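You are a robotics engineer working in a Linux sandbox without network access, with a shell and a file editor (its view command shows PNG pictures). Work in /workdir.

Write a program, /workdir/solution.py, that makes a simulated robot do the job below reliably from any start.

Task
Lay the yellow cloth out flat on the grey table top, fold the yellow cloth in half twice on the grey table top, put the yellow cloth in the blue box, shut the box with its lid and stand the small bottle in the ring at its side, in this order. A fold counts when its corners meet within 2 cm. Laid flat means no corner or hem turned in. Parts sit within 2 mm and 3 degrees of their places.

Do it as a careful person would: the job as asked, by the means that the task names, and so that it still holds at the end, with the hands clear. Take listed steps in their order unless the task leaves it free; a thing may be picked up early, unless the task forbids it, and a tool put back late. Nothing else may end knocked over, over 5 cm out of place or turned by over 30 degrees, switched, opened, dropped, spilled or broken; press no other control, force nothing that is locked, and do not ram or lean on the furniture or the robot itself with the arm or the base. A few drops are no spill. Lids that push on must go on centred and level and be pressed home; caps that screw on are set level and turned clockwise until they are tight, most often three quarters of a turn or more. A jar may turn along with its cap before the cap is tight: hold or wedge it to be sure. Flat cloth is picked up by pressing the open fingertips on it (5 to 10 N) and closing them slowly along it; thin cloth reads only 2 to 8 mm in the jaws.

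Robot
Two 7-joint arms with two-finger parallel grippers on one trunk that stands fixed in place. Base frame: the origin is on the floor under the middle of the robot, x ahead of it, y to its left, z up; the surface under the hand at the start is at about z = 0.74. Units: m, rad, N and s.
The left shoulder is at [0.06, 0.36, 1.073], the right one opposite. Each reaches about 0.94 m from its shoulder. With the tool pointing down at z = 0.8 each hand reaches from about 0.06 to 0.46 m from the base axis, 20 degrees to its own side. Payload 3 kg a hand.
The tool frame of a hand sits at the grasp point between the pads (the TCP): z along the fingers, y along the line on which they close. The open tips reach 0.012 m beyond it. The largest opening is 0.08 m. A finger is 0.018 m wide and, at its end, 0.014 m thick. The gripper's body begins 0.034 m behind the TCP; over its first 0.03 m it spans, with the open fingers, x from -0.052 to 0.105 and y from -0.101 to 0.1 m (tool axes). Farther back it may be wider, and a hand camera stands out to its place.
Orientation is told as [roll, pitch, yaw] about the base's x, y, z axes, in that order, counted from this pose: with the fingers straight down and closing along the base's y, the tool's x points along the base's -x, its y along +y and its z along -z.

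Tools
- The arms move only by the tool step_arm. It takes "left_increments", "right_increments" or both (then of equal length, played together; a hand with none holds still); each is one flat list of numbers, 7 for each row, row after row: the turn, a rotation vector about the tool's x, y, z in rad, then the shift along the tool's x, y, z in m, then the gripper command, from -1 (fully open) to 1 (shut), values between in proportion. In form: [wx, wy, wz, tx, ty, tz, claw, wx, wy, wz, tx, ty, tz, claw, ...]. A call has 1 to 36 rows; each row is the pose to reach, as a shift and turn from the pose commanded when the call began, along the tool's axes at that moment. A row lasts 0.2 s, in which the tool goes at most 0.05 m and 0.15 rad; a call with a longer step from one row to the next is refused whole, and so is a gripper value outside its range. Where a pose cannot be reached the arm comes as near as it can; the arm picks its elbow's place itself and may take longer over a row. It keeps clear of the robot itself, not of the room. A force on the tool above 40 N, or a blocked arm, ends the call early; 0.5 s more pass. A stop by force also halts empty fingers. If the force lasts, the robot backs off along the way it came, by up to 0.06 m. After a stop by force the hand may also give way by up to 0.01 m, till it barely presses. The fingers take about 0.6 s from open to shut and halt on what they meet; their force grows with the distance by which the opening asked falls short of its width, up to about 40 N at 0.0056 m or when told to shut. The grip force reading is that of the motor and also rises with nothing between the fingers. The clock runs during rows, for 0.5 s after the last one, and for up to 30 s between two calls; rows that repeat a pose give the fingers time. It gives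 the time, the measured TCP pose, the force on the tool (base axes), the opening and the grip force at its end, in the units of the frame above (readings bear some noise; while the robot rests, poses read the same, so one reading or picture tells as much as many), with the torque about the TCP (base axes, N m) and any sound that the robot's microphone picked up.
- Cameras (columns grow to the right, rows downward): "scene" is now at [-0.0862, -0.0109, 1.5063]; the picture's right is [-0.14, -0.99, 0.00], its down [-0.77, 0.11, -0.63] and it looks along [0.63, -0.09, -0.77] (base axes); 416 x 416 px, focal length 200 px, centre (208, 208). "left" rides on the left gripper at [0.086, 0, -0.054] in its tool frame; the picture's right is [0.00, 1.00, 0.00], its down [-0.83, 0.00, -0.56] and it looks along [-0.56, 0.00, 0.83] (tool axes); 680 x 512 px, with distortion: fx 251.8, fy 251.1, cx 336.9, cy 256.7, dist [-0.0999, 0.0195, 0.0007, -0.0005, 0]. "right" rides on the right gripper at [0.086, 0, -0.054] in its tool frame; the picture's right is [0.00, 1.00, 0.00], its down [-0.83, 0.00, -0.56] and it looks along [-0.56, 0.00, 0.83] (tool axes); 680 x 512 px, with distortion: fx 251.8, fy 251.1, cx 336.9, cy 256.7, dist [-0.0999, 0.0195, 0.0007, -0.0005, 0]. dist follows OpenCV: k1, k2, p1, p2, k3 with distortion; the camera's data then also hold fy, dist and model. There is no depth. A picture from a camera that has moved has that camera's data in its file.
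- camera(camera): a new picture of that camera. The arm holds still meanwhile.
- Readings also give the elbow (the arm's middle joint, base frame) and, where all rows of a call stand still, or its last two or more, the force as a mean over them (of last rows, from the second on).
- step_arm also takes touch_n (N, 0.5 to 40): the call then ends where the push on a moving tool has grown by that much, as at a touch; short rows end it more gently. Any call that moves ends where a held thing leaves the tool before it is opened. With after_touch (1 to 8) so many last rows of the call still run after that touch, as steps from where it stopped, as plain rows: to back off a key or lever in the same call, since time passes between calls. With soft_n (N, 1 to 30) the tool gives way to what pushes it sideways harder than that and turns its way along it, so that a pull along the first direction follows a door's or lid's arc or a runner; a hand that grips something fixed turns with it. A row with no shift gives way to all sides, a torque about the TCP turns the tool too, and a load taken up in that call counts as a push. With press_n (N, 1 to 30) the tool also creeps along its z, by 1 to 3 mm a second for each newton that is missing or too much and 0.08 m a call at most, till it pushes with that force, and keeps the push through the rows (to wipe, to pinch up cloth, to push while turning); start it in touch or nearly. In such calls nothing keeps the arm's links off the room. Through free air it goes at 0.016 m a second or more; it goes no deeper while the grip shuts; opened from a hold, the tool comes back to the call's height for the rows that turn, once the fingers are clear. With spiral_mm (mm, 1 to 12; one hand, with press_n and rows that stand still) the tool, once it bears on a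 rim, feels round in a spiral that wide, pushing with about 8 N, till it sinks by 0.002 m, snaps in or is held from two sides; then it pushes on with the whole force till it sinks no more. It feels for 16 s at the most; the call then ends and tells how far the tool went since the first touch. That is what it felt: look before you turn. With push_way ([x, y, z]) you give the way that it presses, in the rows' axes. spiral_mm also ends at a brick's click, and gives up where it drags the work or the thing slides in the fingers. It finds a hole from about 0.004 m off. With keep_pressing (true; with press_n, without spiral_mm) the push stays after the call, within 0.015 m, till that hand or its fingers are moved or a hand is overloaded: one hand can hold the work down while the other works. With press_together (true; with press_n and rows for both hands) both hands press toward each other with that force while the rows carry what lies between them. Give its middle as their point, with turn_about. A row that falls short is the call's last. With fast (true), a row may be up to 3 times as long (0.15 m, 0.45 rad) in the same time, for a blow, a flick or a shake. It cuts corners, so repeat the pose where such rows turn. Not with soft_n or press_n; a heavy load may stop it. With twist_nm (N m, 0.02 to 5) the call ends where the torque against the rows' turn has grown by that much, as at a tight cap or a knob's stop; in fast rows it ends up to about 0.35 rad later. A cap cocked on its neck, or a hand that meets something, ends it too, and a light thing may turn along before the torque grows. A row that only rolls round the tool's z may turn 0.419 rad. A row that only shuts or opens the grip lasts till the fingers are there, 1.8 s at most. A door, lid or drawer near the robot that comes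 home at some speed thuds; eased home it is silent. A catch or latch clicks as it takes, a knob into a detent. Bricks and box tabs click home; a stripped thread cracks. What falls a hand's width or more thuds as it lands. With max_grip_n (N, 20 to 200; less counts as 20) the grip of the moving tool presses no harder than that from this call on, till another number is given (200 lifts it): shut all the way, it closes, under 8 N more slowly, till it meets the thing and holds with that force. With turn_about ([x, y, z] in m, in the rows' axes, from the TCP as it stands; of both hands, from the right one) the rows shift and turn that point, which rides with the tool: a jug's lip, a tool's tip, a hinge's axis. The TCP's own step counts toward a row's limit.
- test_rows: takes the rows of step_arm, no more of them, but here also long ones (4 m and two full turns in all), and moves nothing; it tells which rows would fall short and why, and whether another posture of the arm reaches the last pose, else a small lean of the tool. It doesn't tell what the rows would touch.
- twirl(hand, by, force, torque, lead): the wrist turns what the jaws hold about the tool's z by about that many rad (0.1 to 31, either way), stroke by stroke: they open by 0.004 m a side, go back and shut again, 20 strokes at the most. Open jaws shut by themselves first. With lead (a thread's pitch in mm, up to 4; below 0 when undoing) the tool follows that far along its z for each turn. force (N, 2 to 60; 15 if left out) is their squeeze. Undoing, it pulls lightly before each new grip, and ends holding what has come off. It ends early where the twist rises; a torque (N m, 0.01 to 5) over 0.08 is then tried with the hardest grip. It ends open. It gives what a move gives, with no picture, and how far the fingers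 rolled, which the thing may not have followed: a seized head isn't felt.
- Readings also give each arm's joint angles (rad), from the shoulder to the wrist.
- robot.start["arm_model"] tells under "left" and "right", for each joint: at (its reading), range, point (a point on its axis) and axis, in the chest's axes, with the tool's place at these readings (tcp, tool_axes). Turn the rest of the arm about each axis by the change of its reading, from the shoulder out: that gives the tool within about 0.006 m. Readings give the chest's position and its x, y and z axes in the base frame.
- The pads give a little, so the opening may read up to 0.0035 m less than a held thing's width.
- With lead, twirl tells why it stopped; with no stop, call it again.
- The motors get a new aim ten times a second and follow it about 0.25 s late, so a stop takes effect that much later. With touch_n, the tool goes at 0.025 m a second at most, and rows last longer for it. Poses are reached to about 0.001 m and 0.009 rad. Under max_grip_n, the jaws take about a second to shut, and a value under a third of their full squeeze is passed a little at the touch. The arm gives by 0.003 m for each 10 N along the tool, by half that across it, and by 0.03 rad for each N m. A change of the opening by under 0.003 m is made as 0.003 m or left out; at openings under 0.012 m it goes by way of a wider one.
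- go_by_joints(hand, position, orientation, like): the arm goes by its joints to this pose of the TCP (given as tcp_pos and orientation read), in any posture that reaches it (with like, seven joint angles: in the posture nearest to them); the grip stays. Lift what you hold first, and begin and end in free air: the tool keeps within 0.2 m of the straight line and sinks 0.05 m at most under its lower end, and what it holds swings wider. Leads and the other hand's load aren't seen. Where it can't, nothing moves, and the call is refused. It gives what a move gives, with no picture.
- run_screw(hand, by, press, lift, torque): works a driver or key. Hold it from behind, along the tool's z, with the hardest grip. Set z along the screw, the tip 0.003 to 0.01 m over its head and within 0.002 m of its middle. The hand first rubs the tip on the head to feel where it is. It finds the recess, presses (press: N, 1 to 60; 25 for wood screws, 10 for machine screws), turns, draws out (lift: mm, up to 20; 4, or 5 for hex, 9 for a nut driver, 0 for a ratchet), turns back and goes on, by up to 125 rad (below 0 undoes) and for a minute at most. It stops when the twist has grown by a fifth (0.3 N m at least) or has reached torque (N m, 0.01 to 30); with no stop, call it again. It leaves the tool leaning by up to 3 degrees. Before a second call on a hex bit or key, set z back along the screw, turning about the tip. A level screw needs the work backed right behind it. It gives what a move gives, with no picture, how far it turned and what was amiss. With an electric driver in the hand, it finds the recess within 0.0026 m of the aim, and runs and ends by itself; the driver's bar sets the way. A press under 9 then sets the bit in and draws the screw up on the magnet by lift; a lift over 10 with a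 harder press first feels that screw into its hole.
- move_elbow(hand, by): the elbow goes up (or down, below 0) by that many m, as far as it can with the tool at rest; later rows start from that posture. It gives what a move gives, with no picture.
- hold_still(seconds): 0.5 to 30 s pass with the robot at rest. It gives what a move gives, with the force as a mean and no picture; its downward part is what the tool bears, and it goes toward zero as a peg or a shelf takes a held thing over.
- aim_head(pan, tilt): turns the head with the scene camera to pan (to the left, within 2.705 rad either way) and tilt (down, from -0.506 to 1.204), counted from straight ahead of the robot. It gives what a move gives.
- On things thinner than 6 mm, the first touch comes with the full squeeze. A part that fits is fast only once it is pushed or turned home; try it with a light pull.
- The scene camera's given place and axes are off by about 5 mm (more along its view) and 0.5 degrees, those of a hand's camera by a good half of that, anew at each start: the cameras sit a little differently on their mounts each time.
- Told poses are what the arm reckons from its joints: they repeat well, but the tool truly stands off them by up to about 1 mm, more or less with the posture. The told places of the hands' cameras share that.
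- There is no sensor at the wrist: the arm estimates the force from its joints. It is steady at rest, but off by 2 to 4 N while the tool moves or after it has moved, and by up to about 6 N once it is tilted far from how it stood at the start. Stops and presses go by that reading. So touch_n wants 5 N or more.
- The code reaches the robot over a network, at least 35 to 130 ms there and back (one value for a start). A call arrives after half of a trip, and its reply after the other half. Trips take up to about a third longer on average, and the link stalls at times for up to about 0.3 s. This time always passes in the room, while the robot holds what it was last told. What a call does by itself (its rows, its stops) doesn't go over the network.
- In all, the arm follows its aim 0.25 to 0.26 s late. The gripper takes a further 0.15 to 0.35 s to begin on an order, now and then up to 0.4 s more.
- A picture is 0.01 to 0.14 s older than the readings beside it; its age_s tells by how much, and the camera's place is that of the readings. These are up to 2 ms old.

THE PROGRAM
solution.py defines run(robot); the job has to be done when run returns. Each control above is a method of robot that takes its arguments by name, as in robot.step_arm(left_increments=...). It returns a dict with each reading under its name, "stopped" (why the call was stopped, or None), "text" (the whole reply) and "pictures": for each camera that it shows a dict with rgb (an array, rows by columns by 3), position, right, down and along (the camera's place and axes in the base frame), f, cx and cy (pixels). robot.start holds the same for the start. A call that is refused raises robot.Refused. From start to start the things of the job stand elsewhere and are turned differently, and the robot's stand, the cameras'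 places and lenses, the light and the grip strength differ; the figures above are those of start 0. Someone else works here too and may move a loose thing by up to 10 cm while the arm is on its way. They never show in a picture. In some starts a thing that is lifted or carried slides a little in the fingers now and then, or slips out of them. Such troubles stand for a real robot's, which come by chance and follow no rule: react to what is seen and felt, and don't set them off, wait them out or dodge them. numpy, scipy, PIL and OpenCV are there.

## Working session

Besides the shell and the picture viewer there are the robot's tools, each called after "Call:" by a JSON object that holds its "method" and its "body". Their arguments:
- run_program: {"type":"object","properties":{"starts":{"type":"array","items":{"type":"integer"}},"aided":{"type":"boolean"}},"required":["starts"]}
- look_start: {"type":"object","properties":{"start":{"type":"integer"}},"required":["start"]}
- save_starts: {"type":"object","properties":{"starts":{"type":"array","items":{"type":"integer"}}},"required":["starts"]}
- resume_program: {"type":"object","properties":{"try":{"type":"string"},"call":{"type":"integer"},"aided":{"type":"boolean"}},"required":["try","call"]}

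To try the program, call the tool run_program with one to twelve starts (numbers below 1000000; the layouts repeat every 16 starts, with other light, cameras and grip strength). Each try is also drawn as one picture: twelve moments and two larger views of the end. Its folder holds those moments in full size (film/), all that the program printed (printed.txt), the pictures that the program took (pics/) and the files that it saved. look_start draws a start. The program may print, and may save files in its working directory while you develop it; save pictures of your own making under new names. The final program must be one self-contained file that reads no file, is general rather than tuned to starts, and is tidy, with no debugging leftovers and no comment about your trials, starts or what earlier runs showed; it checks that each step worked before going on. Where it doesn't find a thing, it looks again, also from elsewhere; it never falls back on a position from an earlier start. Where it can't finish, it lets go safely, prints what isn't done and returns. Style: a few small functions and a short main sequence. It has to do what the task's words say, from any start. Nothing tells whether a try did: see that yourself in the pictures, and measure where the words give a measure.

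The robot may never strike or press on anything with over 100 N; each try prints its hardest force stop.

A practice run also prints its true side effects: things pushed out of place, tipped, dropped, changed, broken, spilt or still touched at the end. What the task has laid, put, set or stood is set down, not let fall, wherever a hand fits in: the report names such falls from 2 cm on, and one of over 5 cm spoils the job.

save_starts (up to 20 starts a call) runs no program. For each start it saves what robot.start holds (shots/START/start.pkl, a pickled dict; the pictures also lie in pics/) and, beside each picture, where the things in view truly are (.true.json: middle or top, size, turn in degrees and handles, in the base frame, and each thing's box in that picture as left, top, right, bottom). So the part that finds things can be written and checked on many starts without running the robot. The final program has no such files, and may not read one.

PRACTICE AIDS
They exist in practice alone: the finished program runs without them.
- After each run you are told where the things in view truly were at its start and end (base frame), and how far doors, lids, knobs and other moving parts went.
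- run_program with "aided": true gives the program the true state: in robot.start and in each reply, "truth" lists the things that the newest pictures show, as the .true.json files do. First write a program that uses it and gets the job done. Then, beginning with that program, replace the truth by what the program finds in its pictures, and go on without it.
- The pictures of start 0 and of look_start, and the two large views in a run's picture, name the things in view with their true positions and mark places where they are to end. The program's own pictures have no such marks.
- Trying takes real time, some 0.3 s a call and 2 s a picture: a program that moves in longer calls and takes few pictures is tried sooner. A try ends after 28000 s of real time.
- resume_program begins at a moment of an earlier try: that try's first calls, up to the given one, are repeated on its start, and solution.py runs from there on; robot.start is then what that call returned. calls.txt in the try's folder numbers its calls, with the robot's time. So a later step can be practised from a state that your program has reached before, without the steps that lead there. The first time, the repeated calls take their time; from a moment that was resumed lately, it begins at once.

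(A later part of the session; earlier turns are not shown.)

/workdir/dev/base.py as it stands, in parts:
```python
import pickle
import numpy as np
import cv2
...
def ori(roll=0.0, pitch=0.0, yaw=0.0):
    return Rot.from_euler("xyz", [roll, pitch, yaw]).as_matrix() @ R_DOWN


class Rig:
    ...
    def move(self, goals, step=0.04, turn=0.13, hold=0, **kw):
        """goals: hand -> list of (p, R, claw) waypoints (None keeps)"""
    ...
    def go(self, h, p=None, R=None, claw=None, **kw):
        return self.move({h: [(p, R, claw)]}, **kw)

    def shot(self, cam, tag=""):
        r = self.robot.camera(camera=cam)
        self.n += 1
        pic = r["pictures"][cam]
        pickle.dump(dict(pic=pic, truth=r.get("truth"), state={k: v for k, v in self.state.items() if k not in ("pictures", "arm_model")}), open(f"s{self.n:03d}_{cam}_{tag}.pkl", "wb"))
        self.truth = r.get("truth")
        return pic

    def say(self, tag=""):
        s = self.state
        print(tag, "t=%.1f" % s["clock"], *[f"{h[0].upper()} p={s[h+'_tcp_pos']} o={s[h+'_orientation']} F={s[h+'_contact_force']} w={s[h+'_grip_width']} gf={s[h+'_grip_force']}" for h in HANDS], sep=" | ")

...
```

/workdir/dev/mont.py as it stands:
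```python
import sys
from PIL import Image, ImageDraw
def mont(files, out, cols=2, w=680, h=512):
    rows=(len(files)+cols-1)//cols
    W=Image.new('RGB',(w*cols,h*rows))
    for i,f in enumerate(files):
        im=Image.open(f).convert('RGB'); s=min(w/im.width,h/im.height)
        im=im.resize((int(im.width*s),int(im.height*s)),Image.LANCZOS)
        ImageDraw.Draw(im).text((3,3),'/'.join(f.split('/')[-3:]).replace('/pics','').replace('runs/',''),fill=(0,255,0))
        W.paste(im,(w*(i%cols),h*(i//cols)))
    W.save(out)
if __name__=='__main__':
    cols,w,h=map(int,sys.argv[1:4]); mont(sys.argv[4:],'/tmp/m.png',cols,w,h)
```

Call:
{"method": "run_program", "body": {"starts": [0,5,14,6], "aided": true}}

```text
start 0: the program ran to its end; ended at 27 s after 21 calls; force stops 0; side effects: none; picture: runs/003_start0/film.png
truly, at the start (base frame, m): yellow cloth middle [0.488, -0.413, 0.758], its own corners [[0.465, -0.422, 0.743], [0.411, -0.499, 0.762], [0.557, -0.521, 0.744], [0.579, -0.337, 0.743]], 39% lying open; grey table top top [0.597, -0.203, 0.74], turned 90.0 degrees; cloth box top [0.375, -0.664, 0.744], turned -115.0 degrees; blue box middle [0.367, -0.68, 0.762], turned -115.0 degrees; blue lid middle [0.745, -0.683, 0.757], turned -16.0 degrees; small bottle middle [0.562, -0.783, 0.787], turned 96.0 degrees; folded orange t-shirt middle [0.449, -0.165, 0.771], turned -89.0 degrees; folded orange t-shirt middle [0.452, -0.16, 0.75], turned -91.0 degrees; orange t-shirt middle [0.474, 0.234, 0.766], its own corners (two of the hem, then the upper outer ends) [[0.492, 0.227, 0.741], [0.458, 0.285, 0.741], [0.436, 0.321, 0.745], [0.54, 0.161, 0.741]], the middle of its top edge [0.474, 0.349, 0.741], 24% lying open
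truly, at the end (base frame, m): yellow cloth middle [0.491, -0.416, 0.756], its own corners [[0.465, -0.422, 0.743], [0.411, -0.5, 0.762], [0.589, -0.519, 0.743], [0.579, -0.334, 0.743]], 43% lying open; grey table top top [0.597, -0.203, 0.74], turned 90.0 degrees; cloth box top [0.375, -0.664, 0.744], turned -115.0 degrees; blue box middle [0.367, -0.68, 0.762], turned -115.0 degrees; blue lid middle [0.745, -0.683, 0.757], turned -16.0 degrees; small bottle middle [0.562, -0.783, 0.787], turned 96.0 degrees; orange t-shirt middle [0.474, 0.234, 0.766], its own corners (two of the hem, then the upper outer ends) [[0.492, 0.227, 0.741], [0.458, 0.285, 0.741], [0.436, 0.321, 0.745], [0.54, 0.161, 0.741]], the middle of its top edge [0.474, 0.349, 0.741], 24% lying open; folded orange t-shirt middle [0.449, -0.165, 0.771], turned -89.0 degrees; folded orange t-shirt middle [0.452, -0.16, 0.75], turned -91.0 degrees
=[0.5501, 0.0499, 1.0508] o=[0.007, -0.85, -1.578] F=[-2.6, 1.2, 0.2] w=0.08 gf=0.0 | R p=[0.5504, -0.2484, 1.2794] o=[-0.003, 0.002, 0.005] F=[0.9, 0.8, 0.0] w=0.0 gf=31.1
{'name': 'yellow cloth', 'centre': [0.491, -0.416, 0.756], 'corners': [[0.411, -0.5, 0.762], [0.589, -0.519, 0.743], [0.571, -0.295, 0.744], [0.456, -0.337, 0.759]], 'top_z': 0.803, 'own_corners': [[0.465, -0.422, 0.743], [0.411, -0.5, 0.762], [0.589, -0.519, 0.743], [0.579, -0.334, 0.743]], 'lies_open': 0.43}
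 | t=18.3 | L p=[0.5501, 0.0499, 1.0508] o=[0.007, -0.85, -1.578] F=[-2.1, 0.9, 0.7] w=0.08 gf=0.0 | R p=[0.5499, -0.2479, 1.2796] o=[0.003, -0.005, 0.6] F=[0.7, 0.9, -0.8] w=0.0 gf=30.9
{'name': 'yellow cloth', 'centre': [0.491, -0.416, 0.756], 'corners': [[0.411, -0.5, 0.762], [0.589, -0.519, 0.743], [0.571, -0.295, 0.744], [0.456, -0.337, 0.759]], 'top_z': 0.803, 'own_corners': [[0.465, -0.422, 0.743], [0.411, -0.5, 0.762], [0.589, -0.519, 0.743], [0.579, -0.334, 0.743]], 'lies_open': 0.43}
 | t=20.5 | L p=[0.5502, 0.0499, 1.0508] o=[0.007, -0.85, -1.578] F=[-1.7, 1.6, 0.2] w=0.08 gf=0.0 | R p=[0.5506, -0.2481, 1.2793] o=[-0.001, 0.0, 1.197] F=[1.3, 1.3, -0.9] w=0.0 gf=31.3
{'name': 'yellow cloth', 'centre': [0.491, -0.416, 0.756], 'corners': [[0.411, -0.5, 0.762], [0.589, -0.519, 0.743], [0.571, -0.295, 0.744], [0.456, -0.337, 0.759]], 'top_z': 0.803, 'own_corners': [[0.465, -0.422, 0.743], [0.411, -0.5, 0.762], [0.589, -0.519, 0.743], [0.579, -0.334, 0.743]], 'lies_open': 0.43}
 | t=24.5 | L p=[0.5501, 0.0499, 1.0508] o=[0.007, -0.85, -1.578] F=[-1.9, 1.2, 0.6] w=0.08 gf=0.0 | R p=[0.5506, -0.2473, 1.2793] o=[-0.003, -0.003, -0.597] F=[0.9, 0.5, -1.2] w=0.0 gf=30.8
{'name': 'yellow cloth', 'centre': [0.491, -0.416, 0.756], 'corners': [[0.411, -0.5, 0.762], [0.589, -0.519, 0.743], [0.571, -0.295, 0.744], [0.456, -0.337, 0.759]], 'top_z': 0.803, 'own_corners': [[0.465, -0.422, 0.743], [0.411, -0.5, 0.762], [0.589, -0.519, 0.743], [0.579, -0.334, 0.743]], 'lies_open': 0.43}
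 | t=26.8 | L p=[0.5501, 0.0498, 1.0508] o=[0.007, -0.85, -1.578] F=[-1.8, 1.3, 0.4] w=0.08 gf=0.1 | R p=[0.55, -0.248, 1.2795] o=[0.002, 0.0, -1.201] F=[0.9, 0.8, -1.2] w=0.0 gf=31.0
{'name': 'yellow cloth', 'centre': [0.491, -0.416, 0.756], 'corners': [[0.411, -0.5, 0.762], [0.589, -0.519, 0.743], [0.571, -0.295, 0.744], [0.456, -0.337, 0.759]], 'top_z': 0.803, 'own_corners': [[0.465, -0.422, 0.743], [0.411, -0.5, 0.762], [0.589, -0.519, 0.743], [0.579, -0.334, 0.743]], 'lies_open': 0.43}
45.61012125015259

start 5: the program ran to its end; ended at 30 s after 21 calls; force stops 0; side effects: none; picture: runs/003_start5/film.png
truly, at the start (base frame, m): yellow cloth middle [0.549, -0.379, 0.756], its own corners [[0.525, -0.385, 0.742], [0.553, -0.503, 0.746], [0.616, -0.476, 0.744], [0.629, -0.308, 0.743]], 40% lying open; grey table top top [0.647, -0.153, 0.74], turned 90.0 degrees; cloth box top [0.404, -0.668, 0.744], turned -94.0 degrees; blue box middle [0.403, -0.686, 0.762], turned -94.0 degrees; blue lid middle [0.726, -0.623, 0.757], turned 92.0 degrees; small bottle middle [0.581, -0.8, 0.787], turned 46.0 degrees; folded orange t-shirt middle [0.499, -0.115, 0.771], turned -89.0 degrees; folded orange t-shirt middle [0.502, -0.11, 0.75], turned -91.0 degrees; orange t-shirt middle [0.524, 0.284, 0.766], its own corners (two of the hem, then the upper outer ends) [[0.542, 0.277, 0.741], [0.508, 0.335, 0.741], [0.486, 0.371, 0.745], [0.59, 0.211, 0.741]], the middle of its top edge [0.524, 0.399, 0.741], 24% lying open
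truly, at the end (base frame, m): yellow cloth middle [0.552, -0.385, 0.755], its own corners [[0.525, -0.385, 0.742], [0.539, -0.515, 0.745], [0.641, -0.479, 0.743], [0.629, -0.306, 0.743]], 44% lying open; grey table top top [0.647, -0.153, 0.74], turned 90.0 degrees; cloth box top [0.404, -0.668, 0.744], turned -94.0 degrees; blue box middle [0.403, -0.686, 0.762], turned -94.0 degrees; blue lid middle [0.726, -0.623, 0.757], turned 92.0 degrees; small bottle middle [0.581, -0.8, 0.787], turned 46.0 degrees; folded orange t-shirt middle [0.499, -0.115, 0.771], turned -89.0 degrees; folded orange t-shirt middle [0.502, -0.11, 0.75], turned -91.0 degrees; orange t-shirt middle [0.524, 0.284, 0.766], its own corners (two of the hem, then the upper outer ends) [[0.542, 0.277, 0.741], [0.508, 0.335, 0.741], [0.486, 0.371, 0.745], [0.59, 0.211, 0.741]], the middle of its top edge [0.524, 0.399, 0.741], 24% lying open
=[0.004, -0.853, -1.569] F=[-2.0, 0.6, 2.4] w=0.08 gf=0.1 | R p=[0.5498, -0.2497, 1.28] o=[0.0, -0.002, -0.005] F=[-1.1, -0.7, -0.3] w=0.0 gf=13.8
{'name': 'yellow cloth', 'centre': [0.552, -0.385, 0.755], 'corners': [[0.508, -0.31, 0.758], [0.484, -0.477, 0.751], [0.641, -0.479, 0.743], [0.622, -0.262, 0.754]], 'top_z': 0.792, 'own_corners': [[0.525, -0.385, 0.742], [0.539, -0.515, 0.745], [0.641, -0.479, 0.743], [0.629, -0.306, 0.743]], 'lies_open': 0.44}
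 | t=21.1 | L p=[0.5494, 0.0503, 1.0503] o=[0.004, -0.853, -1.569] F=[-1.9, -0.4, 2.6] w=0.08 gf=0.0 | R p=[0.5498, -0.2494, 1.28] o=[0.003, 0.005, 0.604] F=[-1.3, -0.6, -0.2] w=0.0 gf=13.9
{'name': 'yellow cloth', 'centre': [0.552, -0.385, 0.755], 'corners': [[0.508, -0.31, 0.758], [0.484, -0.477, 0.751], [0.641, -0.479, 0.743], [0.622, -0.262, 0.754]], 'top_z': 0.792, 'own_corners': [[0.525, -0.385, 0.742], [0.539, -0.515, 0.745], [0.641, -0.479, 0.743], [0.629, -0.306, 0.743]], 'lies_open': 0.44}
 | t=23.3 | L p=[0.5494, 0.0503, 1.0503] o=[0.004, -0.853, -1.569] F=[-1.5, 0.3, 2.3] w=0.08 gf=0.0 | R p=[0.5503, -0.2493, 1.2801] o=[-0.003, 0.002, 1.199] F=[-2.9, -0.1, 0.6] w=0.0 gf=13.2
{'name': 'yellow cloth', 'centre': [0.552, -0.385, 0.755], 'corners': [[0.508, -0.31, 0.758], [0.484, -0.477, 0.751], [0.641, -0.479, 0.743], [0.622, -0.262, 0.754]], 'top_z': 0.792, 'own_corners': [[0.525, -0.385, 0.742], [0.539, -0.515, 0.745], [0.641, -0.479, 0.743], [0.629, -0.306, 0.743]], 'lies_open': 0.44}
 | t=27.3 | L p=[0.5494, 0.0502, 1.0503] o=[0.004, -0.853, -1.569] F=[-1.3, -0.2, 2.8] w=0.08 gf=0.0 | R p=[0.5497, -0.2493, 1.2795] o=[-0.003, 0.0, -0.599] F=[-1.3, -0.6, 0.2] w=0.0 gf=13.8
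{'name': 'yellow cloth', 'centre': [0.552, -0.385, 0.755], 'corners': [[0.508, -0.31, 0.758], [0.484, -0.477, 0.751], [0.641, -0.479, 0.743], [0.622, -0.262, 0.754]], 'top_z': 0.792, 'own_corners': [[0.525, -0.385, 0.742], [0.539, -0.515, 0.745], [0.641, -0.479, 0.743], [0.629, -0.306, 0.743]], 'lies_open': 0.44}
 | t=29.6 | L p=[0.5494, 0.0502, 1.0503] o=[0.004, -0.853, -1.569] F=[-1.5, 0.9, 3.0] w=0.08 gf=0.0 | R p=[0.5498, -0.2498, 1.2801] o=[0.0, 0.002, -1.199] F=[-0.4, 0.7, -0.6] w=0.0 gf=13.7
{'name': 'yellow cloth', 'centre': [0.552, -0.385, 0.755], 'corners': [[0.508, -0.31, 0.758], [0.484, -0.477, 0.751], [0.641, -0.479, 0.743], [0.622, -0.262, 0.754]], 'top_z': 0.792, 'own_corners': [[0.525, -0.385, 0.742], [0.539, -0.515, 0.745], [0.641, -0.479, 0.743], [0.629, -0.306, 0.743]], 'lies_open': 0.44}
51.4973418712616

start 14: the program ran to its end; ended at 35 s after 21 calls; force stops 0; side effects: plate cloth is still touched; picture: runs/003_start14/film.png
truly, at the start (base frame, m): yellow cloth middle [0.523, -0.395, 0.755], its own corners [[0.494, -0.409, 0.743], [0.527, -0.517, 0.745], [0.635, -0.485, 0.743], [0.595, -0.309, 0.743]], 45% lying open; grey table top top [0.597, -0.153, 0.74], turned 90.0 degrees; cloth box top [0.42, -0.621, 0.744], turned -91.0 degrees; blue box middle [0.419, -0.639, 0.762], turned -91.0 degrees; blue lid middle [0.683, -0.688, 0.757], turned 95.0 degrees; small bottle middle [0.43, -0.821, 0.787], turned 77.0 degrees; folded orange t-shirt middle [0.449, -0.115, 0.771], turned -89.0 degrees; folded orange t-shirt middle [0.452, -0.111, 0.75], turned -91.0 degrees; orange t-shirt middle [0.474, 0.284, 0.766], its own corners (two of the hem, then the upper outer ends) [[0.492, 0.276, 0.741], [0.458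, 0.335, 0.741], [0.436, 0.371, 0.745], [0.54, 0.211, 0.741]], the middle of its top edge [0.474, 0.399, 0.741], 24% lying open
truly, at the end (base frame, m): yellow cloth middle [0.552, -0.255, 1.083], its own corners [[0.547, -0.204, 0.904], [0.509, -0.228, 1.022], [0.548, -0.248, 1.267], [0.506, -0.314, 1.029]], 13% lying open; grey table top top [0.597, -0.153, 0.74], turned 90.0 degrees; cloth box top [0.42, -0.621, 0.744], turned -91.0 degrees; blue box middle [0.419, -0.639, 0.762], turned -91.0 degrees; blue lid middle [0.683, -0.688, 0.757], turned 95.0 degrees; small bottle middle [0.43, -0.821, 0.787], turned 77.0 degrees; folded orange t-shirt middle [0.449, -0.115, 0.771], turned -89.0 degrees; folded orange t-shirt middle [0.452, -0.111, 0.75], turned -91.0 degrees; orange t-shirt middle [0.474, 0.284, 0.766], its own corners (two of the hem, then the upper outer ends) [[0.492, 0.276, 0.741], [0.458, 0.335, 0.741], [0.436, 0.371, 0.745], [0.54, 0.211, 0.741]], the middle of its top edge [0.474, 0.399, 0.741], 24% lying open
 -1.574] F=[3.8, -0.8, -1.1] w=0.0799 gf=0.1 | R p=[0.5486, -0.2484, 1.2792] o=[-0.003, 0.002, -0.004] F=[-0.5, -0.7, -1.3] w=0.0036 gf=43.1
{'name': 'yellow cloth', 'centre': [0.554, -0.254, 1.084], 'corners': [[0.506, -0.286, 1.038], [0.577, -0.328, 1.032], [0.597, -0.245, 1.034], [0.55, -0.19, 0.958]], 'top_z': 1.274, 'own_corners': [[0.512, -0.228, 0.904], [0.507, -0.285, 1.024], [0.549, -0.249, 1.267], [0.577, -0.328, 1.032]], 'lies_open': 0.14}
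 | t=25.9 | L p=[0.5505, 0.0501, 1.0507] o=[0.002, -0.85, -1.574] F=[3.2, -0.3, -2.1] w=0.0799 gf=0.1 | R p=[0.5487, -0.2493, 1.2791] o=[0.004, 0.002, 0.6] F=[-1.4, 0.4, -1.2] w=0.0036 gf=42.7
{'name': 'yellow cloth', 'centre': [0.554, -0.246, 1.083], 'corners': [[0.511, -0.198, 0.959], [0.528, -0.291, 1.036], [0.616, -0.292, 1.031], [0.602, -0.229, 1.014]], 'top_z': 1.274, 'own_corners': [[0.505, -0.249, 0.904], [0.527, -0.289, 1.023], [0.55, -0.249, 1.267], [0.616, -0.292, 1.031]], 'lies_open': 0.13}
 | t=28.2 | L p=[0.5504, 0.0501, 1.0507] o=[0.002, -0.85, -1.574] F=[2.1, -1.0, -2.8] w=0.0799 gf=0.1 | R p=[0.5483, -0.249, 1.2794] o=[-0.002, -0.003, 1.199] F=[-1.0, -0.4, -0.6] w=0.0036 gf=43.0
{'name': 'yellow cloth', 'centre': [0.55, -0.243, 1.084], 'corners': [[0.49, -0.264, 0.924], [0.551, -0.296, 1.036], [0.629, -0.248, 1.031], [0.507, -0.2, 0.984]], 'top_z': 1.275, 'own_corners': [[0.505, -0.271, 0.905], [0.55, -0.294, 1.023], [0.55, -0.248, 1.268], [0.629, -0.248, 1.031]], 'lies_open': 0.13}
 | t=32.4 | L p=[0.5505, 0.0501, 1.0507] o=[0.002, -0.85, -1.574] F=[1.7, -1.0, -1.4] w=0.0799 gf=0.0 | R p=[0.5482, -0.2482, 1.2792] o=[0.0, 0.0, -0.597] F=[0.4, 0.6, -1.4] w=0.0036 gf=43.2
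{'name': 'yellow cloth', 'centre': [0.555, -0.252, 1.083], 'corners': [[0.505, -0.241, 1.035], [0.535, -0.327, 1.031], [0.588, -0.29, 1.013], [0.585, -0.193, 0.959]], 'top_z': 1.275, 'own_corners': [[0.534, -0.204, 0.904], [0.507, -0.24, 1.022], [0.548, -0.249, 1.267], [0.535, -0.327, 1.031]], 'lies_open': 0.13}
 | t=34.7 | L p=[0.5505, 0.0501, 1.0506] o=[0.002, -0.85, -1.574] F=[1.5, 1.2, -0.2] w=0.0799 gf=0.1 | R p=[0.5483, -0.2484, 1.2793] o=[0.0, -0.003, -1.199] F=[-0.6, 1.6, -1.3] w=0.0034 gf=43.3
{'name': 'yellow cloth', 'centre': [0.552, -0.257, 1.083], 'corners': [[0.497, -0.311, 1.031], [0.572, -0.299, 1.008], [0.606, -0.221, 0.958], [0.51, -0.224, 1.035]], 'top_z': 1.275, 'own_corners': [[0.557, -0.208, 0.903], [0.512, -0.224, 1.022], [0.548, -0.248, 1.267], [0.497, -0.311, 1.031]], 'lies_open': 0.13}
95.344242811203

start 6: the program ran to its end; ended at 31 s after 21 calls; force stops 0; side effects: plate cloth is still touched; picture: runs/003_start6/film.png
truly, at the start (base frame, m): yellow cloth middle [0.561, -0.359, 0.755], its own corners [[0.536, -0.366, 0.742], [0.566, -0.482, 0.744], [0.647, -0.455, 0.743], [0.639, -0.285, 0.743]], 43% lying open; grey table top top [0.647, -0.153, 0.74], turned 90.0 degrees; cloth box top [0.421, -0.675, 0.744], turned -91.0 degrees; blue box middle [0.42, -0.693, 0.762], turned -91.0 degrees; blue lid middle [0.723, -0.606, 0.757], turned 79.0 degrees; small bottle middle [0.581, -0.799, 0.787], turned -104.0 degrees; folded orange t-shirt middle [0.499, -0.115, 0.771], turned -89.0 degrees; folded orange t-shirt middle [0.502, -0.11, 0.75], turned -91.0 degrees; filament spool middle [-0.17, -0.723, 0.881], turned -112.0 degrees; orange t-shirt middle [0.524, 0.284, 0.766], its own corners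 (two of the hem, then the upper outer ends) [[0.542, 0.277, 0.741], [0.508, 0.335, 0.741], [0.486, 0.371, 0.745], [0.59, 0.211, 0.741]], the middle of its top edge [0.524, 0.399, 0.741], 24% lying open
truly, at the end (base frame, m): yellow cloth middle [0.554, -0.254, 1.083], its own corners [[0.543, -0.205, 0.904], [0.518, -0.229, 1.019], [0.55, -0.249, 1.268], [0.508, -0.306, 1.029]], 12% lying open; grey table top top [0.647, -0.153, 0.74], turned 90.0 degrees; cloth box top [0.421, -0.675, 0.744], turned -91.0 degrees; blue box middle [0.42, -0.693, 0.762], turned -91.0 degrees; blue lid middle [0.723, -0.606, 0.757], turned 79.0 degrees; small bottle middle [0.581, -0.799, 0.787], turned -104.0 degrees; folded orange t-shirt middle [0.499, -0.115, 0.771], turned -89.0 degrees; folded orange t-shirt middle [0.502, -0.11, 0.75], turned -91.0 degrees; orange t-shirt middle [0.524, 0.284, 0.766], its own corners (two of the hem, then the upper outer ends) [[0.542, 0.277, 0.741], [0.508, 0.335, 0.741], [0.486, 0.371, 0.745], [0.59, 0.211, 0.741]], the middle of its top edge [0.524, 0.399, 0.741], 24% lying open
007, -0.853, -1.572] F=[-0.9, -0.4, -1.3] w=0.08 gf=0.1 | R p=[0.5506, -0.2486, 1.2796] o=[0.0, 0.002, 0.0] F=[-0.9, 1.3, -1.8] w=0.0038 gf=27.7
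{'name': 'yellow cloth', 'centre': [0.555, -0.252, 1.084], 'corners': [[0.5, -0.225, 0.914], [0.575, -0.321, 1.031], [0.601, -0.276, 1.017], [0.561, -0.191, 0.976]], 'top_z': 1.275, 'own_corners': [[0.506, -0.234, 0.905], [0.517, -0.287, 1.022], [0.552, -0.249, 1.268], [0.575, -0.321, 1.031]], 'lies_open': 0.13}
 | t=22.1 | L p=[0.5497, 0.0502, 1.0497] o=[0.007, -0.853, -1.572] F=[0.0, -0.3, -1.8] w=0.08 gf=0.0 | R p=[0.5507, -0.2481, 1.2799] o=[0.0, -0.003, 0.599] F=[-0.6, -1.4, -2.2] w=0.0038 gf=27.8
{'name': 'yellow cloth', 'centre': [0.557, -0.243, 1.084], 'corners': [[0.511, -0.257, 0.952], [0.606, -0.293, 1.03], [0.606, -0.227, 1.014], [0.514, -0.193, 0.96]], 'top_z': 1.275, 'own_corners': [[0.506, -0.244, 0.904], [0.536, -0.284, 1.02], [0.553, -0.247, 1.268], [0.606, -0.293, 1.03]], 'lies_open': 0.12}
 | t=24.4 | L p=[0.5497, 0.0502, 1.0496] o=[0.007, -0.853, -1.572] F=[0.0, -0.3, -1.7] w=0.08 gf=0.0 | R p=[0.5509, -0.2488, 1.2796] o=[-0.005, 0.001, 1.199] F=[0.1, 0.4, -1.7] w=0.0038 gf=27.9
{'name': 'yellow cloth', 'centre': [0.552, -0.24, 1.084], 'corners': [[0.493, -0.26, 0.914], [0.619, -0.265, 1.03], [0.598, -0.217, 1.017], [0.505, -0.195, 0.977]], 'top_z': 1.275, 'own_corners': [[0.503, -0.26, 0.904], [0.552, -0.288, 1.02], [0.553, -0.246, 1.268], [0.619, -0.265, 1.03]], 'lies_open': 0.13}
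 | t=28.4 | L p=[0.5497, 0.0502, 1.0497] o=[0.007, -0.853, -1.572] F=[-1.1, -0.6, -2.9] w=0.08 gf=0.1 | R p=[0.5511, -0.2483, 1.2796] o=[-0.004, 0.0, -0.602] F=[0.1, 2.5, -2.4] w=0.0037 gf=28.1
{'name': 'yellow cloth', 'centre': [0.558, -0.25, 1.083], 'corners': [[0.527, -0.197, 0.913], [0.539, -0.318, 1.029], [0.596, -0.284, 1.013], [0.576, -0.187, 0.959]], 'top_z': 1.275, 'own_corners': [[0.529, -0.206, 0.904], [0.513, -0.25, 1.02], [0.552, -0.249, 1.268], [0.539, -0.318, 1.029]], 'lies_open': 0.13}
 | t=30.7 | L p=[0.5497, 0.0502, 1.0496] o=[0.007, -0.853, -1.572] F=[-0.7, -1.0, -2.5] w=0.08 gf=0.1 | R p=[0.5508, -0.2486, 1.2799] o=[0.002, 0.002, -1.194] F=[-2.0, 1.0, -2.3] w=0.0035 gf=28.3
{'name': 'yellow cloth', 'centre': [0.554, -0.254, 1.083], 'corners': [[0.505, -0.304, 1.03], [0.57, -0.302, 1.012], [0.599, -0.207, 0.959], [0.552, -0.193, 0.913]], 'top_z': 1.275, 'own_corners': [[0.548, -0.203, 0.904], [0.513, -0.23, 1.02], [0.55, -0.249, 1.268], [0.505, -0.304, 1.03]], 'lies_open': 0.12}
81.85286664962769
```

```bash
cd /workdir; ls runs
```

```text
002_start0
003_start0
003_start14
003_start5
003_start6
```

```bash
cd /workdir/runs; for s in 0 5 14 6; do grep -E "^(above|touch|pinched|stopped)" 003_start$s/printed.txt | sed 's/| L [^|]*|/|/'; done; ls 003_start14/pics/*png | xargs -n1 basename | tr '\n' ' '; python3 ../dev/mont.py 4 400 300 003_start{0,5,14,6}/pics/00[5-9]_right.png 003_start{14,6}/pics/0[1-2]*_left.png 003_start14/pics/02*_scene.png
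```

```text
above | t=4.4 | R p=[0.5515, -0.5114, 0.7661] o=[0.0, -0.002, 0.569] F=[1.1, -0.4, -1.1] w=0.0504 gf=0.1
stopped: stopped in row 4 (right hand): the force on the tool changed by as much as was asked; the commanded pose now lies on the row's line, as far along as the tool got
touch | t=5.7 | R p=[0.5514, -0.5111, 0.7568] o=[0.003, -0.002, 0.569] F=[1.0, -0.4, 2.0] w=0.0504 gf=0.0
pinched | t=8.9 | R p=[0.552, -0.5104, 0.7562] o=[0.002, -0.002, 0.572] F=[1.2, 1.0, 6.0] w=0.0 gf=31.2
above | t=5.8 | R p=[0.61, -0.4651, 0.7645] o=[0.004, 0.002, 0.604] F=[-1.0, -0.7, 1.7] w=0.05 gf=0.0
stopped: stopped in row 3 (right hand): the force on the tool changed by as much as was asked; the commanded pose now lies on the row's line, as far along as the tool got
touch | t=7.0 | R p=[0.61, -0.4648, 0.7591] o=[0.007, 0.002, 0.604] F=[-0.9, -1.9, 2.9] w=0.0498 gf=0.3
pinched | t=11.7 | R p=[0.6101, -0.465, 0.7578] o=[0.005, -0.002, 0.607] F=[-3.4, -1.7, 7.6] w=0.0 gf=13.7
above | t=6.3 | R p=[0.6259, -0.4767, 0.7648] o=[0.002, -0.005, 0.89] F=[-0.1, 0.0, 0.1] w=0.0499 gf=0.0
stopped: stopped in row 4 (right hand): the force on the tool changed by as much as was asked; the commanded pose now lies on the row's line, as far along as the tool got
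touch | t=7.7 | R p=[0.6258, -0.4771, 0.7562] o=[0.004, -0.005, 0.899] F=[-0.7, 0.0, 1.2] w=0.0499 gf=0.1
pinched | t=15.7 | R p=[0.6262, -0.4771, 0.7553] o=[0.004, 0.0, 0.899] F=[-0.6, -0.5, 6.9] w=0.0058 gf=5.3
above | t=6.3 | R p=[0.6398, -0.4459, 0.7653] o=[-0.002, -0.004, 0.73] F=[0.1, 0.7, -1.3] w=0.0499 gf=0.0
stopped: stopped in row 4 (right hand): the force on the tool changed by as much as was asked; the commanded pose now lies on the row's line, as far along as the tool got
touch | t=7.8 | R p=[0.6396, -0.446, 0.7561] o=[0.0, -0.004, 0.73] F=[0.9, 1.0, 1.6] w=0.0499 gf=0.0
pinched | t=12.5 | R p=[0.6395, -0.4455, 0.7552] o=[0.0, -0.004, 0.737] F=[-1.2, 1.7, 6.8] w=0.0038 gf=28.2
000_left.png 000_right.png 000_scene.png 002_right.png 008_right.png 010_right.png 014_left.png 016_left.png 019_left.png 021_left.png 024_left.png 025_scene.png 026_right.png 
```

View /tmp/m.png

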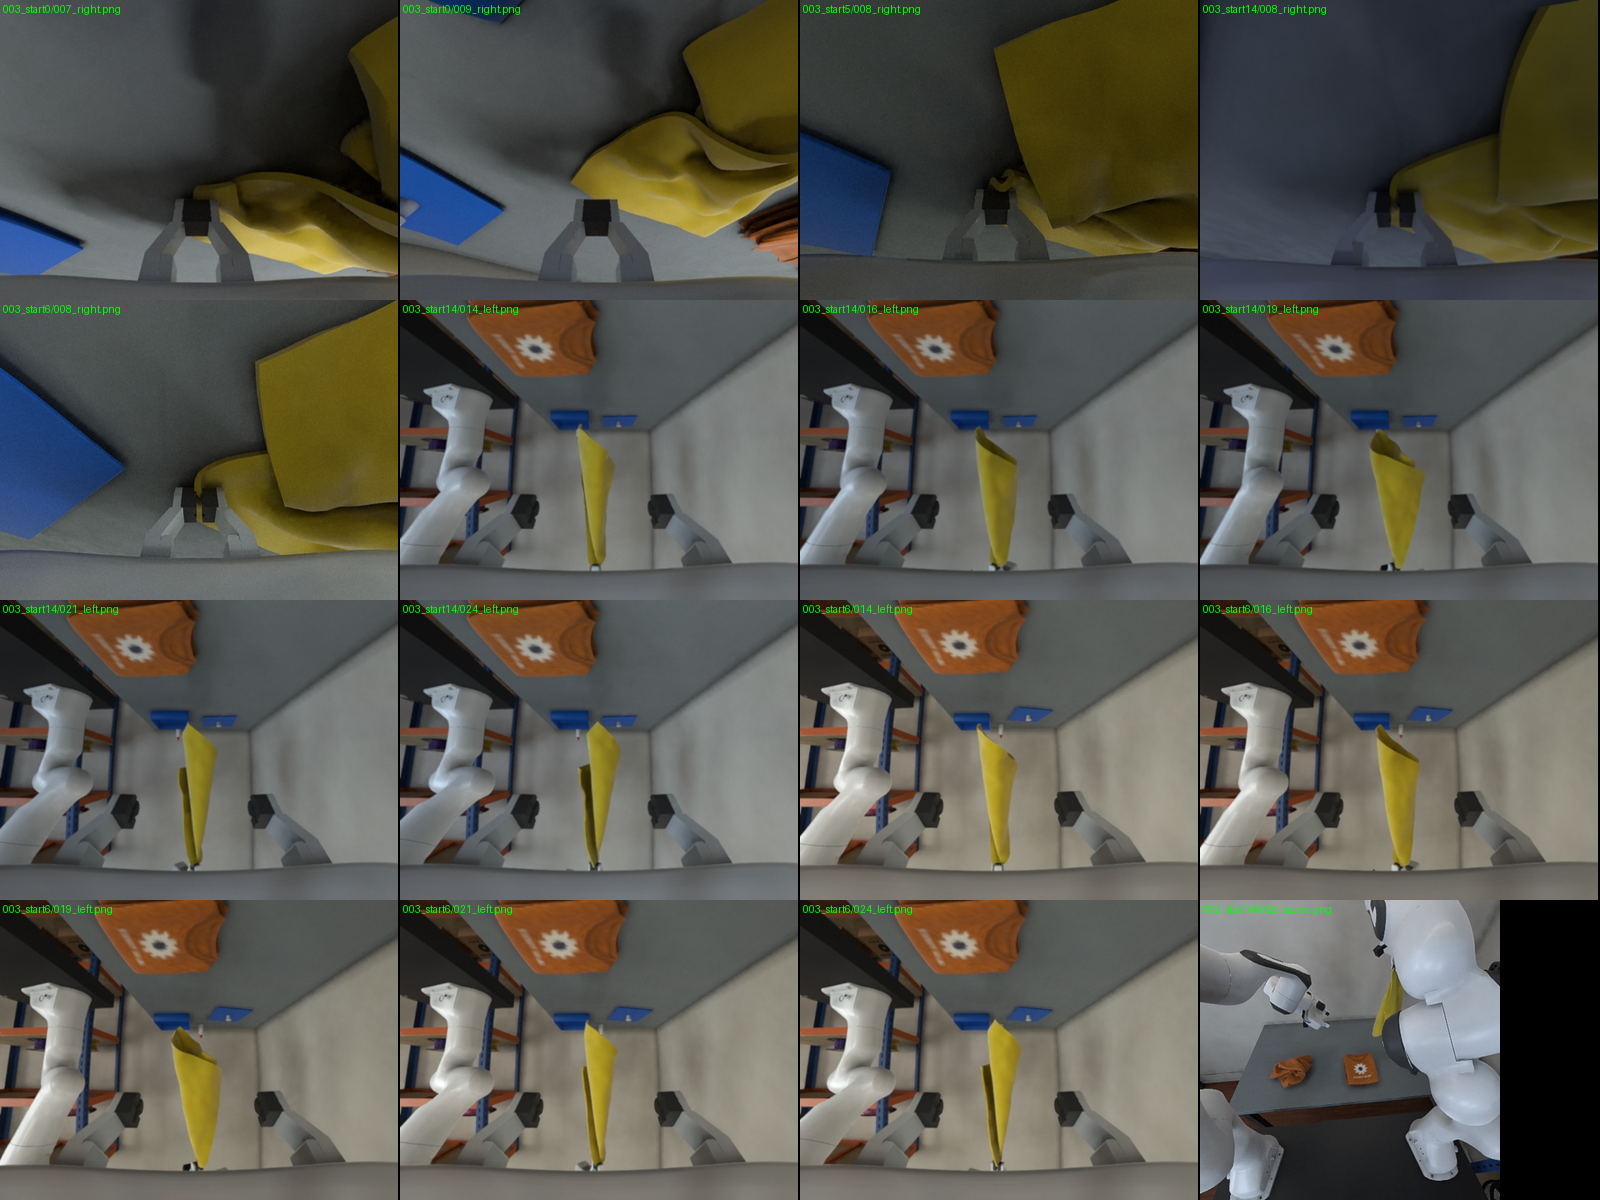

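```bash
cd /workdir/dev && cat > vis.py <<'EOF'
import numpy as np, cv2, pickle, glob, json

def project(pic, pts):
    d = np.asarray(pts, float) - pic["position"]
    z = d @ pic["along"]
    zz = np.maximum(z, 1e-3)
    x, y = d @ pic["right"] / zz, d @ pic["down"] / zz
    r2 = x * x + y * y
    if "dist" in pic:
        k1, k2, p1, p2, k3 = pic["dist"]
        s = 1 + r2 * (k1 + r2 * (k2 + r2 * k3))
        x, y = x * s + 2 * p1 * x * y + p2 * (r2 + 2 * x * x), y * s + p1 * (r2 + 2 * y * y) + 2 * p2 * x * y
    uv = np.stack([pic["f"] * x + pic["cx"], pic.get("fy", pic["f"]) * y + pic["cy"]], -1)
    uv[(z < 0.005) | (r2 > 4.5)] = -1e4
    return uv

def ortho(pic, z, x0, x1, y0, y1, res=0.001, img=None):
    xs = np.arange(x1, x0, -res); ys = np.arange(y1, y0, -res)
    X, Y = np.meshgrid(xs, ys, indexing="ij")
    uv = project(pic, np.stack([X, Y, np.full_like(X, z)], -1)).astype(np.float32)
    return cv2.remap(pic["rgb"] if img is None else img, uv[..., 0], uv[..., 1], cv2.INTER_LINEAR)

def load(f):
    return pickle.load(open(f, "rb"))

def truth(d, name):
    tr = d["truth"]
    if tr is None: return None
    tr = tr["things"] if isinstance(tr, dict) else tr
    return next((t for t in tr if t["name"] == name), None)

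def sheet(ims, cols, out="/tmp/m.png"):
    h = max(i.shape[0] for i in ims); w = max(i.shape[1] for i in ims)
    rows = (len(ims) + cols - 1) // cols
    W = np.zeros((rows * h, cols * w, 3), np.uint8)
    for k, i in enumerate(ims):
        if i.ndim == 2: i = np.dstack([i] * 3)
        W[k // cols * h:k // cols * h + i.shape[0], k % cols * w:k % cols * w + i.shape[1]] = i
    cv2.imwrite(out, W[..., ::-1])

def tops(files, box=(0.55, 0.95, -0.35, 0.35), res=0.0018, cols=4):
    ims = []
    for f in files:
        d = load(f)
        im = ortho(d["pic"], 0.744, *box, res).copy()
        t = truth(d, "yellow cloth")
        if t:
            for k, c in enumerate(t["own_corners"]):
                p = (int((box[3] - c[1]) / res), int((box[1] - c[0]) / res))
                cv2.circle(im, p, 3, (255, 0, 0), 1); cv2.putText(im, str(k), (p[0] + 4, p[1]), 0, 0.35, (255, 0, 0))
        cv2.putText(im, f.replace("/workdir/", "").replace("../", "").replace("runs/", "")[:-4] + (" %.2f" % t["lies_open"] if t else ""), (2, 10), 0, 0.36, (0, 255, 0))
        ims.append(im)
    sheet(ims, cols)
EOF
python3 - <<'EOF'
import re
s=open('base.py').read()
s=s.replace("import pickle\n","import pickle, builtins\nLOG = open('log.txt', 'w')\ndef print(*a, **k):\n    builtins.print(*a, **k, file=LOG, flush=True)\n")
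open('base.py','w').write(s)
EOF
cat > e3.py <<'EOF'
def run(robot):
    g = Rig(robot)
    g.claw["right"] = 1
    P = 0.594
    g.move({"right": [([0.55, -0.3, 1.2], ori(0, 0, 0))], "left": [([0.5, 0.3, 1.05], ori(0, 0, 0))]})
    for yaw in (0, 0.8, 1.57, 2.36, 3.14, -0.8, -1.57):
        R = ori(0, 0, yaw)
        g.move({"right": [([0.6, -0.15, 1.17], R), ([0.68, 0.04, 1.15], R)], "left": [([0.5, 0.4, 1.1], ori(0, 0, 0)), (None, None)]}, hold=3); g.say("up")
        g.move({"right": [([0.70, -0.02, 1.06], R), ([0.70, -0.28, 0.80], R), ([0.70, -0.33, 0.77], R)]}, step=0.025); g.say("laid")
        g.go("left", [0.70, 0.02, 1.0], ori(0, 0.2, -1.2)); g.say()
        g.shot("left", "lay%.1f" % yaw)
        g.move({"right": [([0.70, -0.2, 1.0], R), ([0.65, -0.15, 1.17], R)], "left": [([0.5, 0.4, 1.1], ori(0, 0, 0)), (None, None)]}); g.say("up")
EOF
cat base.py e3.py > ../solution.py; cat ../runs/003_start14/calls.txt | head -12
```

```text
1 3.2 s step_arm
2 3.3 s camera
3 6.3 s step_arm
4 7.7 s step_arm
5 15.7 s step_arm
6 15.8 s camera
7 17.5 s step_arm
8 17.6 s camera
9 22.2 s step_arm
10 23.6 s step_arm
11 23.7 s camera
12 25.9 s step_arm
```

Call:
{"method": "resume_program", "body": {"try": "003_start14", "call": 9, "aided": true}}

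```text
start 14: the program ran to its end; ended at 119 s after 36 calls; force stops 0; side effects: plate cloth is still touched; picture: runs/004_start14/film.png
truly, at the start (base frame, m): yellow cloth middle [0.523, -0.395, 0.755], its own corners [[0.494, -0.409, 0.743], [0.527, -0.517, 0.745], [0.635, -0.485, 0.743], [0.595, -0.309, 0.743]], 45% lying open; grey table top top [0.597, -0.153, 0.74], turned 90.0 degrees; cloth box top [0.42, -0.621, 0.744], turned -91.0 degrees; blue box middle [0.419, -0.639, 0.762], turned -91.0 degrees; blue lid middle [0.683, -0.688, 0.757], turned 95.0 degrees; small bottle middle [0.43, -0.821, 0.787], turned 77.0 degrees; folded orange t-shirt middle [0.449, -0.115, 0.771], turned -89.0 degrees; folded orange t-shirt middle [0.452, -0.111, 0.75], turned -91.0 degrees; orange t-shirt middle [0.474, 0.284, 0.766], its own corners (two of the hem, then the upper outer ends) [[0.492, 0.276, 0.741], [0.458, 0.335, 0.741], [0.436, 0.371, 0.745], [0.54, 0.211, 0.741]], the middle of its top edge [0.474, 0.399, 0.741], 24% lying open
truly, at the end (base frame, m): yellow cloth middle [0.629, -0.152, 0.974], its own corners [[0.682, -0.148, 0.795], [0.671, -0.137, 0.916], [0.627, -0.152, 1.158], [0.612, -0.226, 0.918]], 12% lying open; grey table top top [0.597, -0.153, 0.74], turned 90.0 degrees; cloth box top [0.42, -0.621, 0.744], turned -91.0 degrees; blue box middle [0.419, -0.639, 0.762], turned -91.0 degrees; blue lid middle [0.683, -0.688, 0.757], turned 95.0 degrees; small bottle middle [0.43, -0.821, 0.787], turned 77.0 degrees; folded orange t-shirt middle [0.449, -0.115, 0.771], turned -89.0 degrees; folded orange t-shirt middle [0.452, -0.111, 0.75], turned -91.0 degrees; orange t-shirt middle [0.474, 0.284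, 0.766], its own corners (two of the hem, then the upper outer ends) [[0.492, 0.276, 0.741], [0.458, 0.335, 0.741], [0.436, 0.371, 0.745], [0.54, 0.211, 0.741]], the middle of its top edge [0.474, 0.399, 0.741], 24% lying open
```

```bash
cd /workdir/dev; grep -E "^(laid|stopped)" ../runs/004_start14/printed.txt ../runs/004_start14/log.txt| sed 's/| L [^|]*|/|/' | cut -c1-200; python3 -c "
from vis import *
tops(sorted(glob.glob('../runs/004_start14/s*.pkl')),box=(0.5,0.95,-0.4,0.2),res=0.0015)"
```

```text
../runs/004_start14/log.txt:laid | t=34.2 | R p=[0.6995, -0.3293, 0.7695] o=[0.003, -0.004, 0.0] F=[-0.5, 2.5, -0.2] w=0.0036 gf=43.3
../runs/004_start14/log.txt:laid | t=50.4 | R p=[0.6997, -0.3309, 0.7706] o=[-0.004, -0.005, 0.797] F=[-1.2, 1.7, -0.7] w=0.0036 gf=43.1
../runs/004_start14/log.txt:laid | t=66.4 | R p=[0.7003, -0.3288, 0.7692] o=[-0.002, -0.002, 1.571] F=[-1.2, 0.3, -1.0] w=0.0034 gf=43.2
../runs/004_start14/log.txt:laid | t=82.5 | R p=[0.7001, -0.3302, 0.771] o=[0.0, 0.005, 2.358] F=[0.1, 1.7, -0.2] w=0.0036 gf=42.8
../runs/004_start14/log.txt:laid | t=100.0 | R p=[0.7011, -0.3298, 0.7708] o=[-0.004, -0.005, -3.14] F=[-0.3, 0.9, 0.7] w=0.0036 gf=42.8
../runs/004_start14/log.txt:laid | t=110.6 | R p=[0.6314, -0.1485, 1.1687] o=[0.007, -0.002, -2.316] F=[-0.3, 0.4, -1.7] w=0.0036 gf=42.7
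../runs/004_start14/log.txt:laid | t=117.2 | R p=[0.6311, -0.1482, 1.1692] o=[0.007, -0.002, -2.311] F=[-1.0, 0.3, -0.8] w=0.0036 gf=42.8
```

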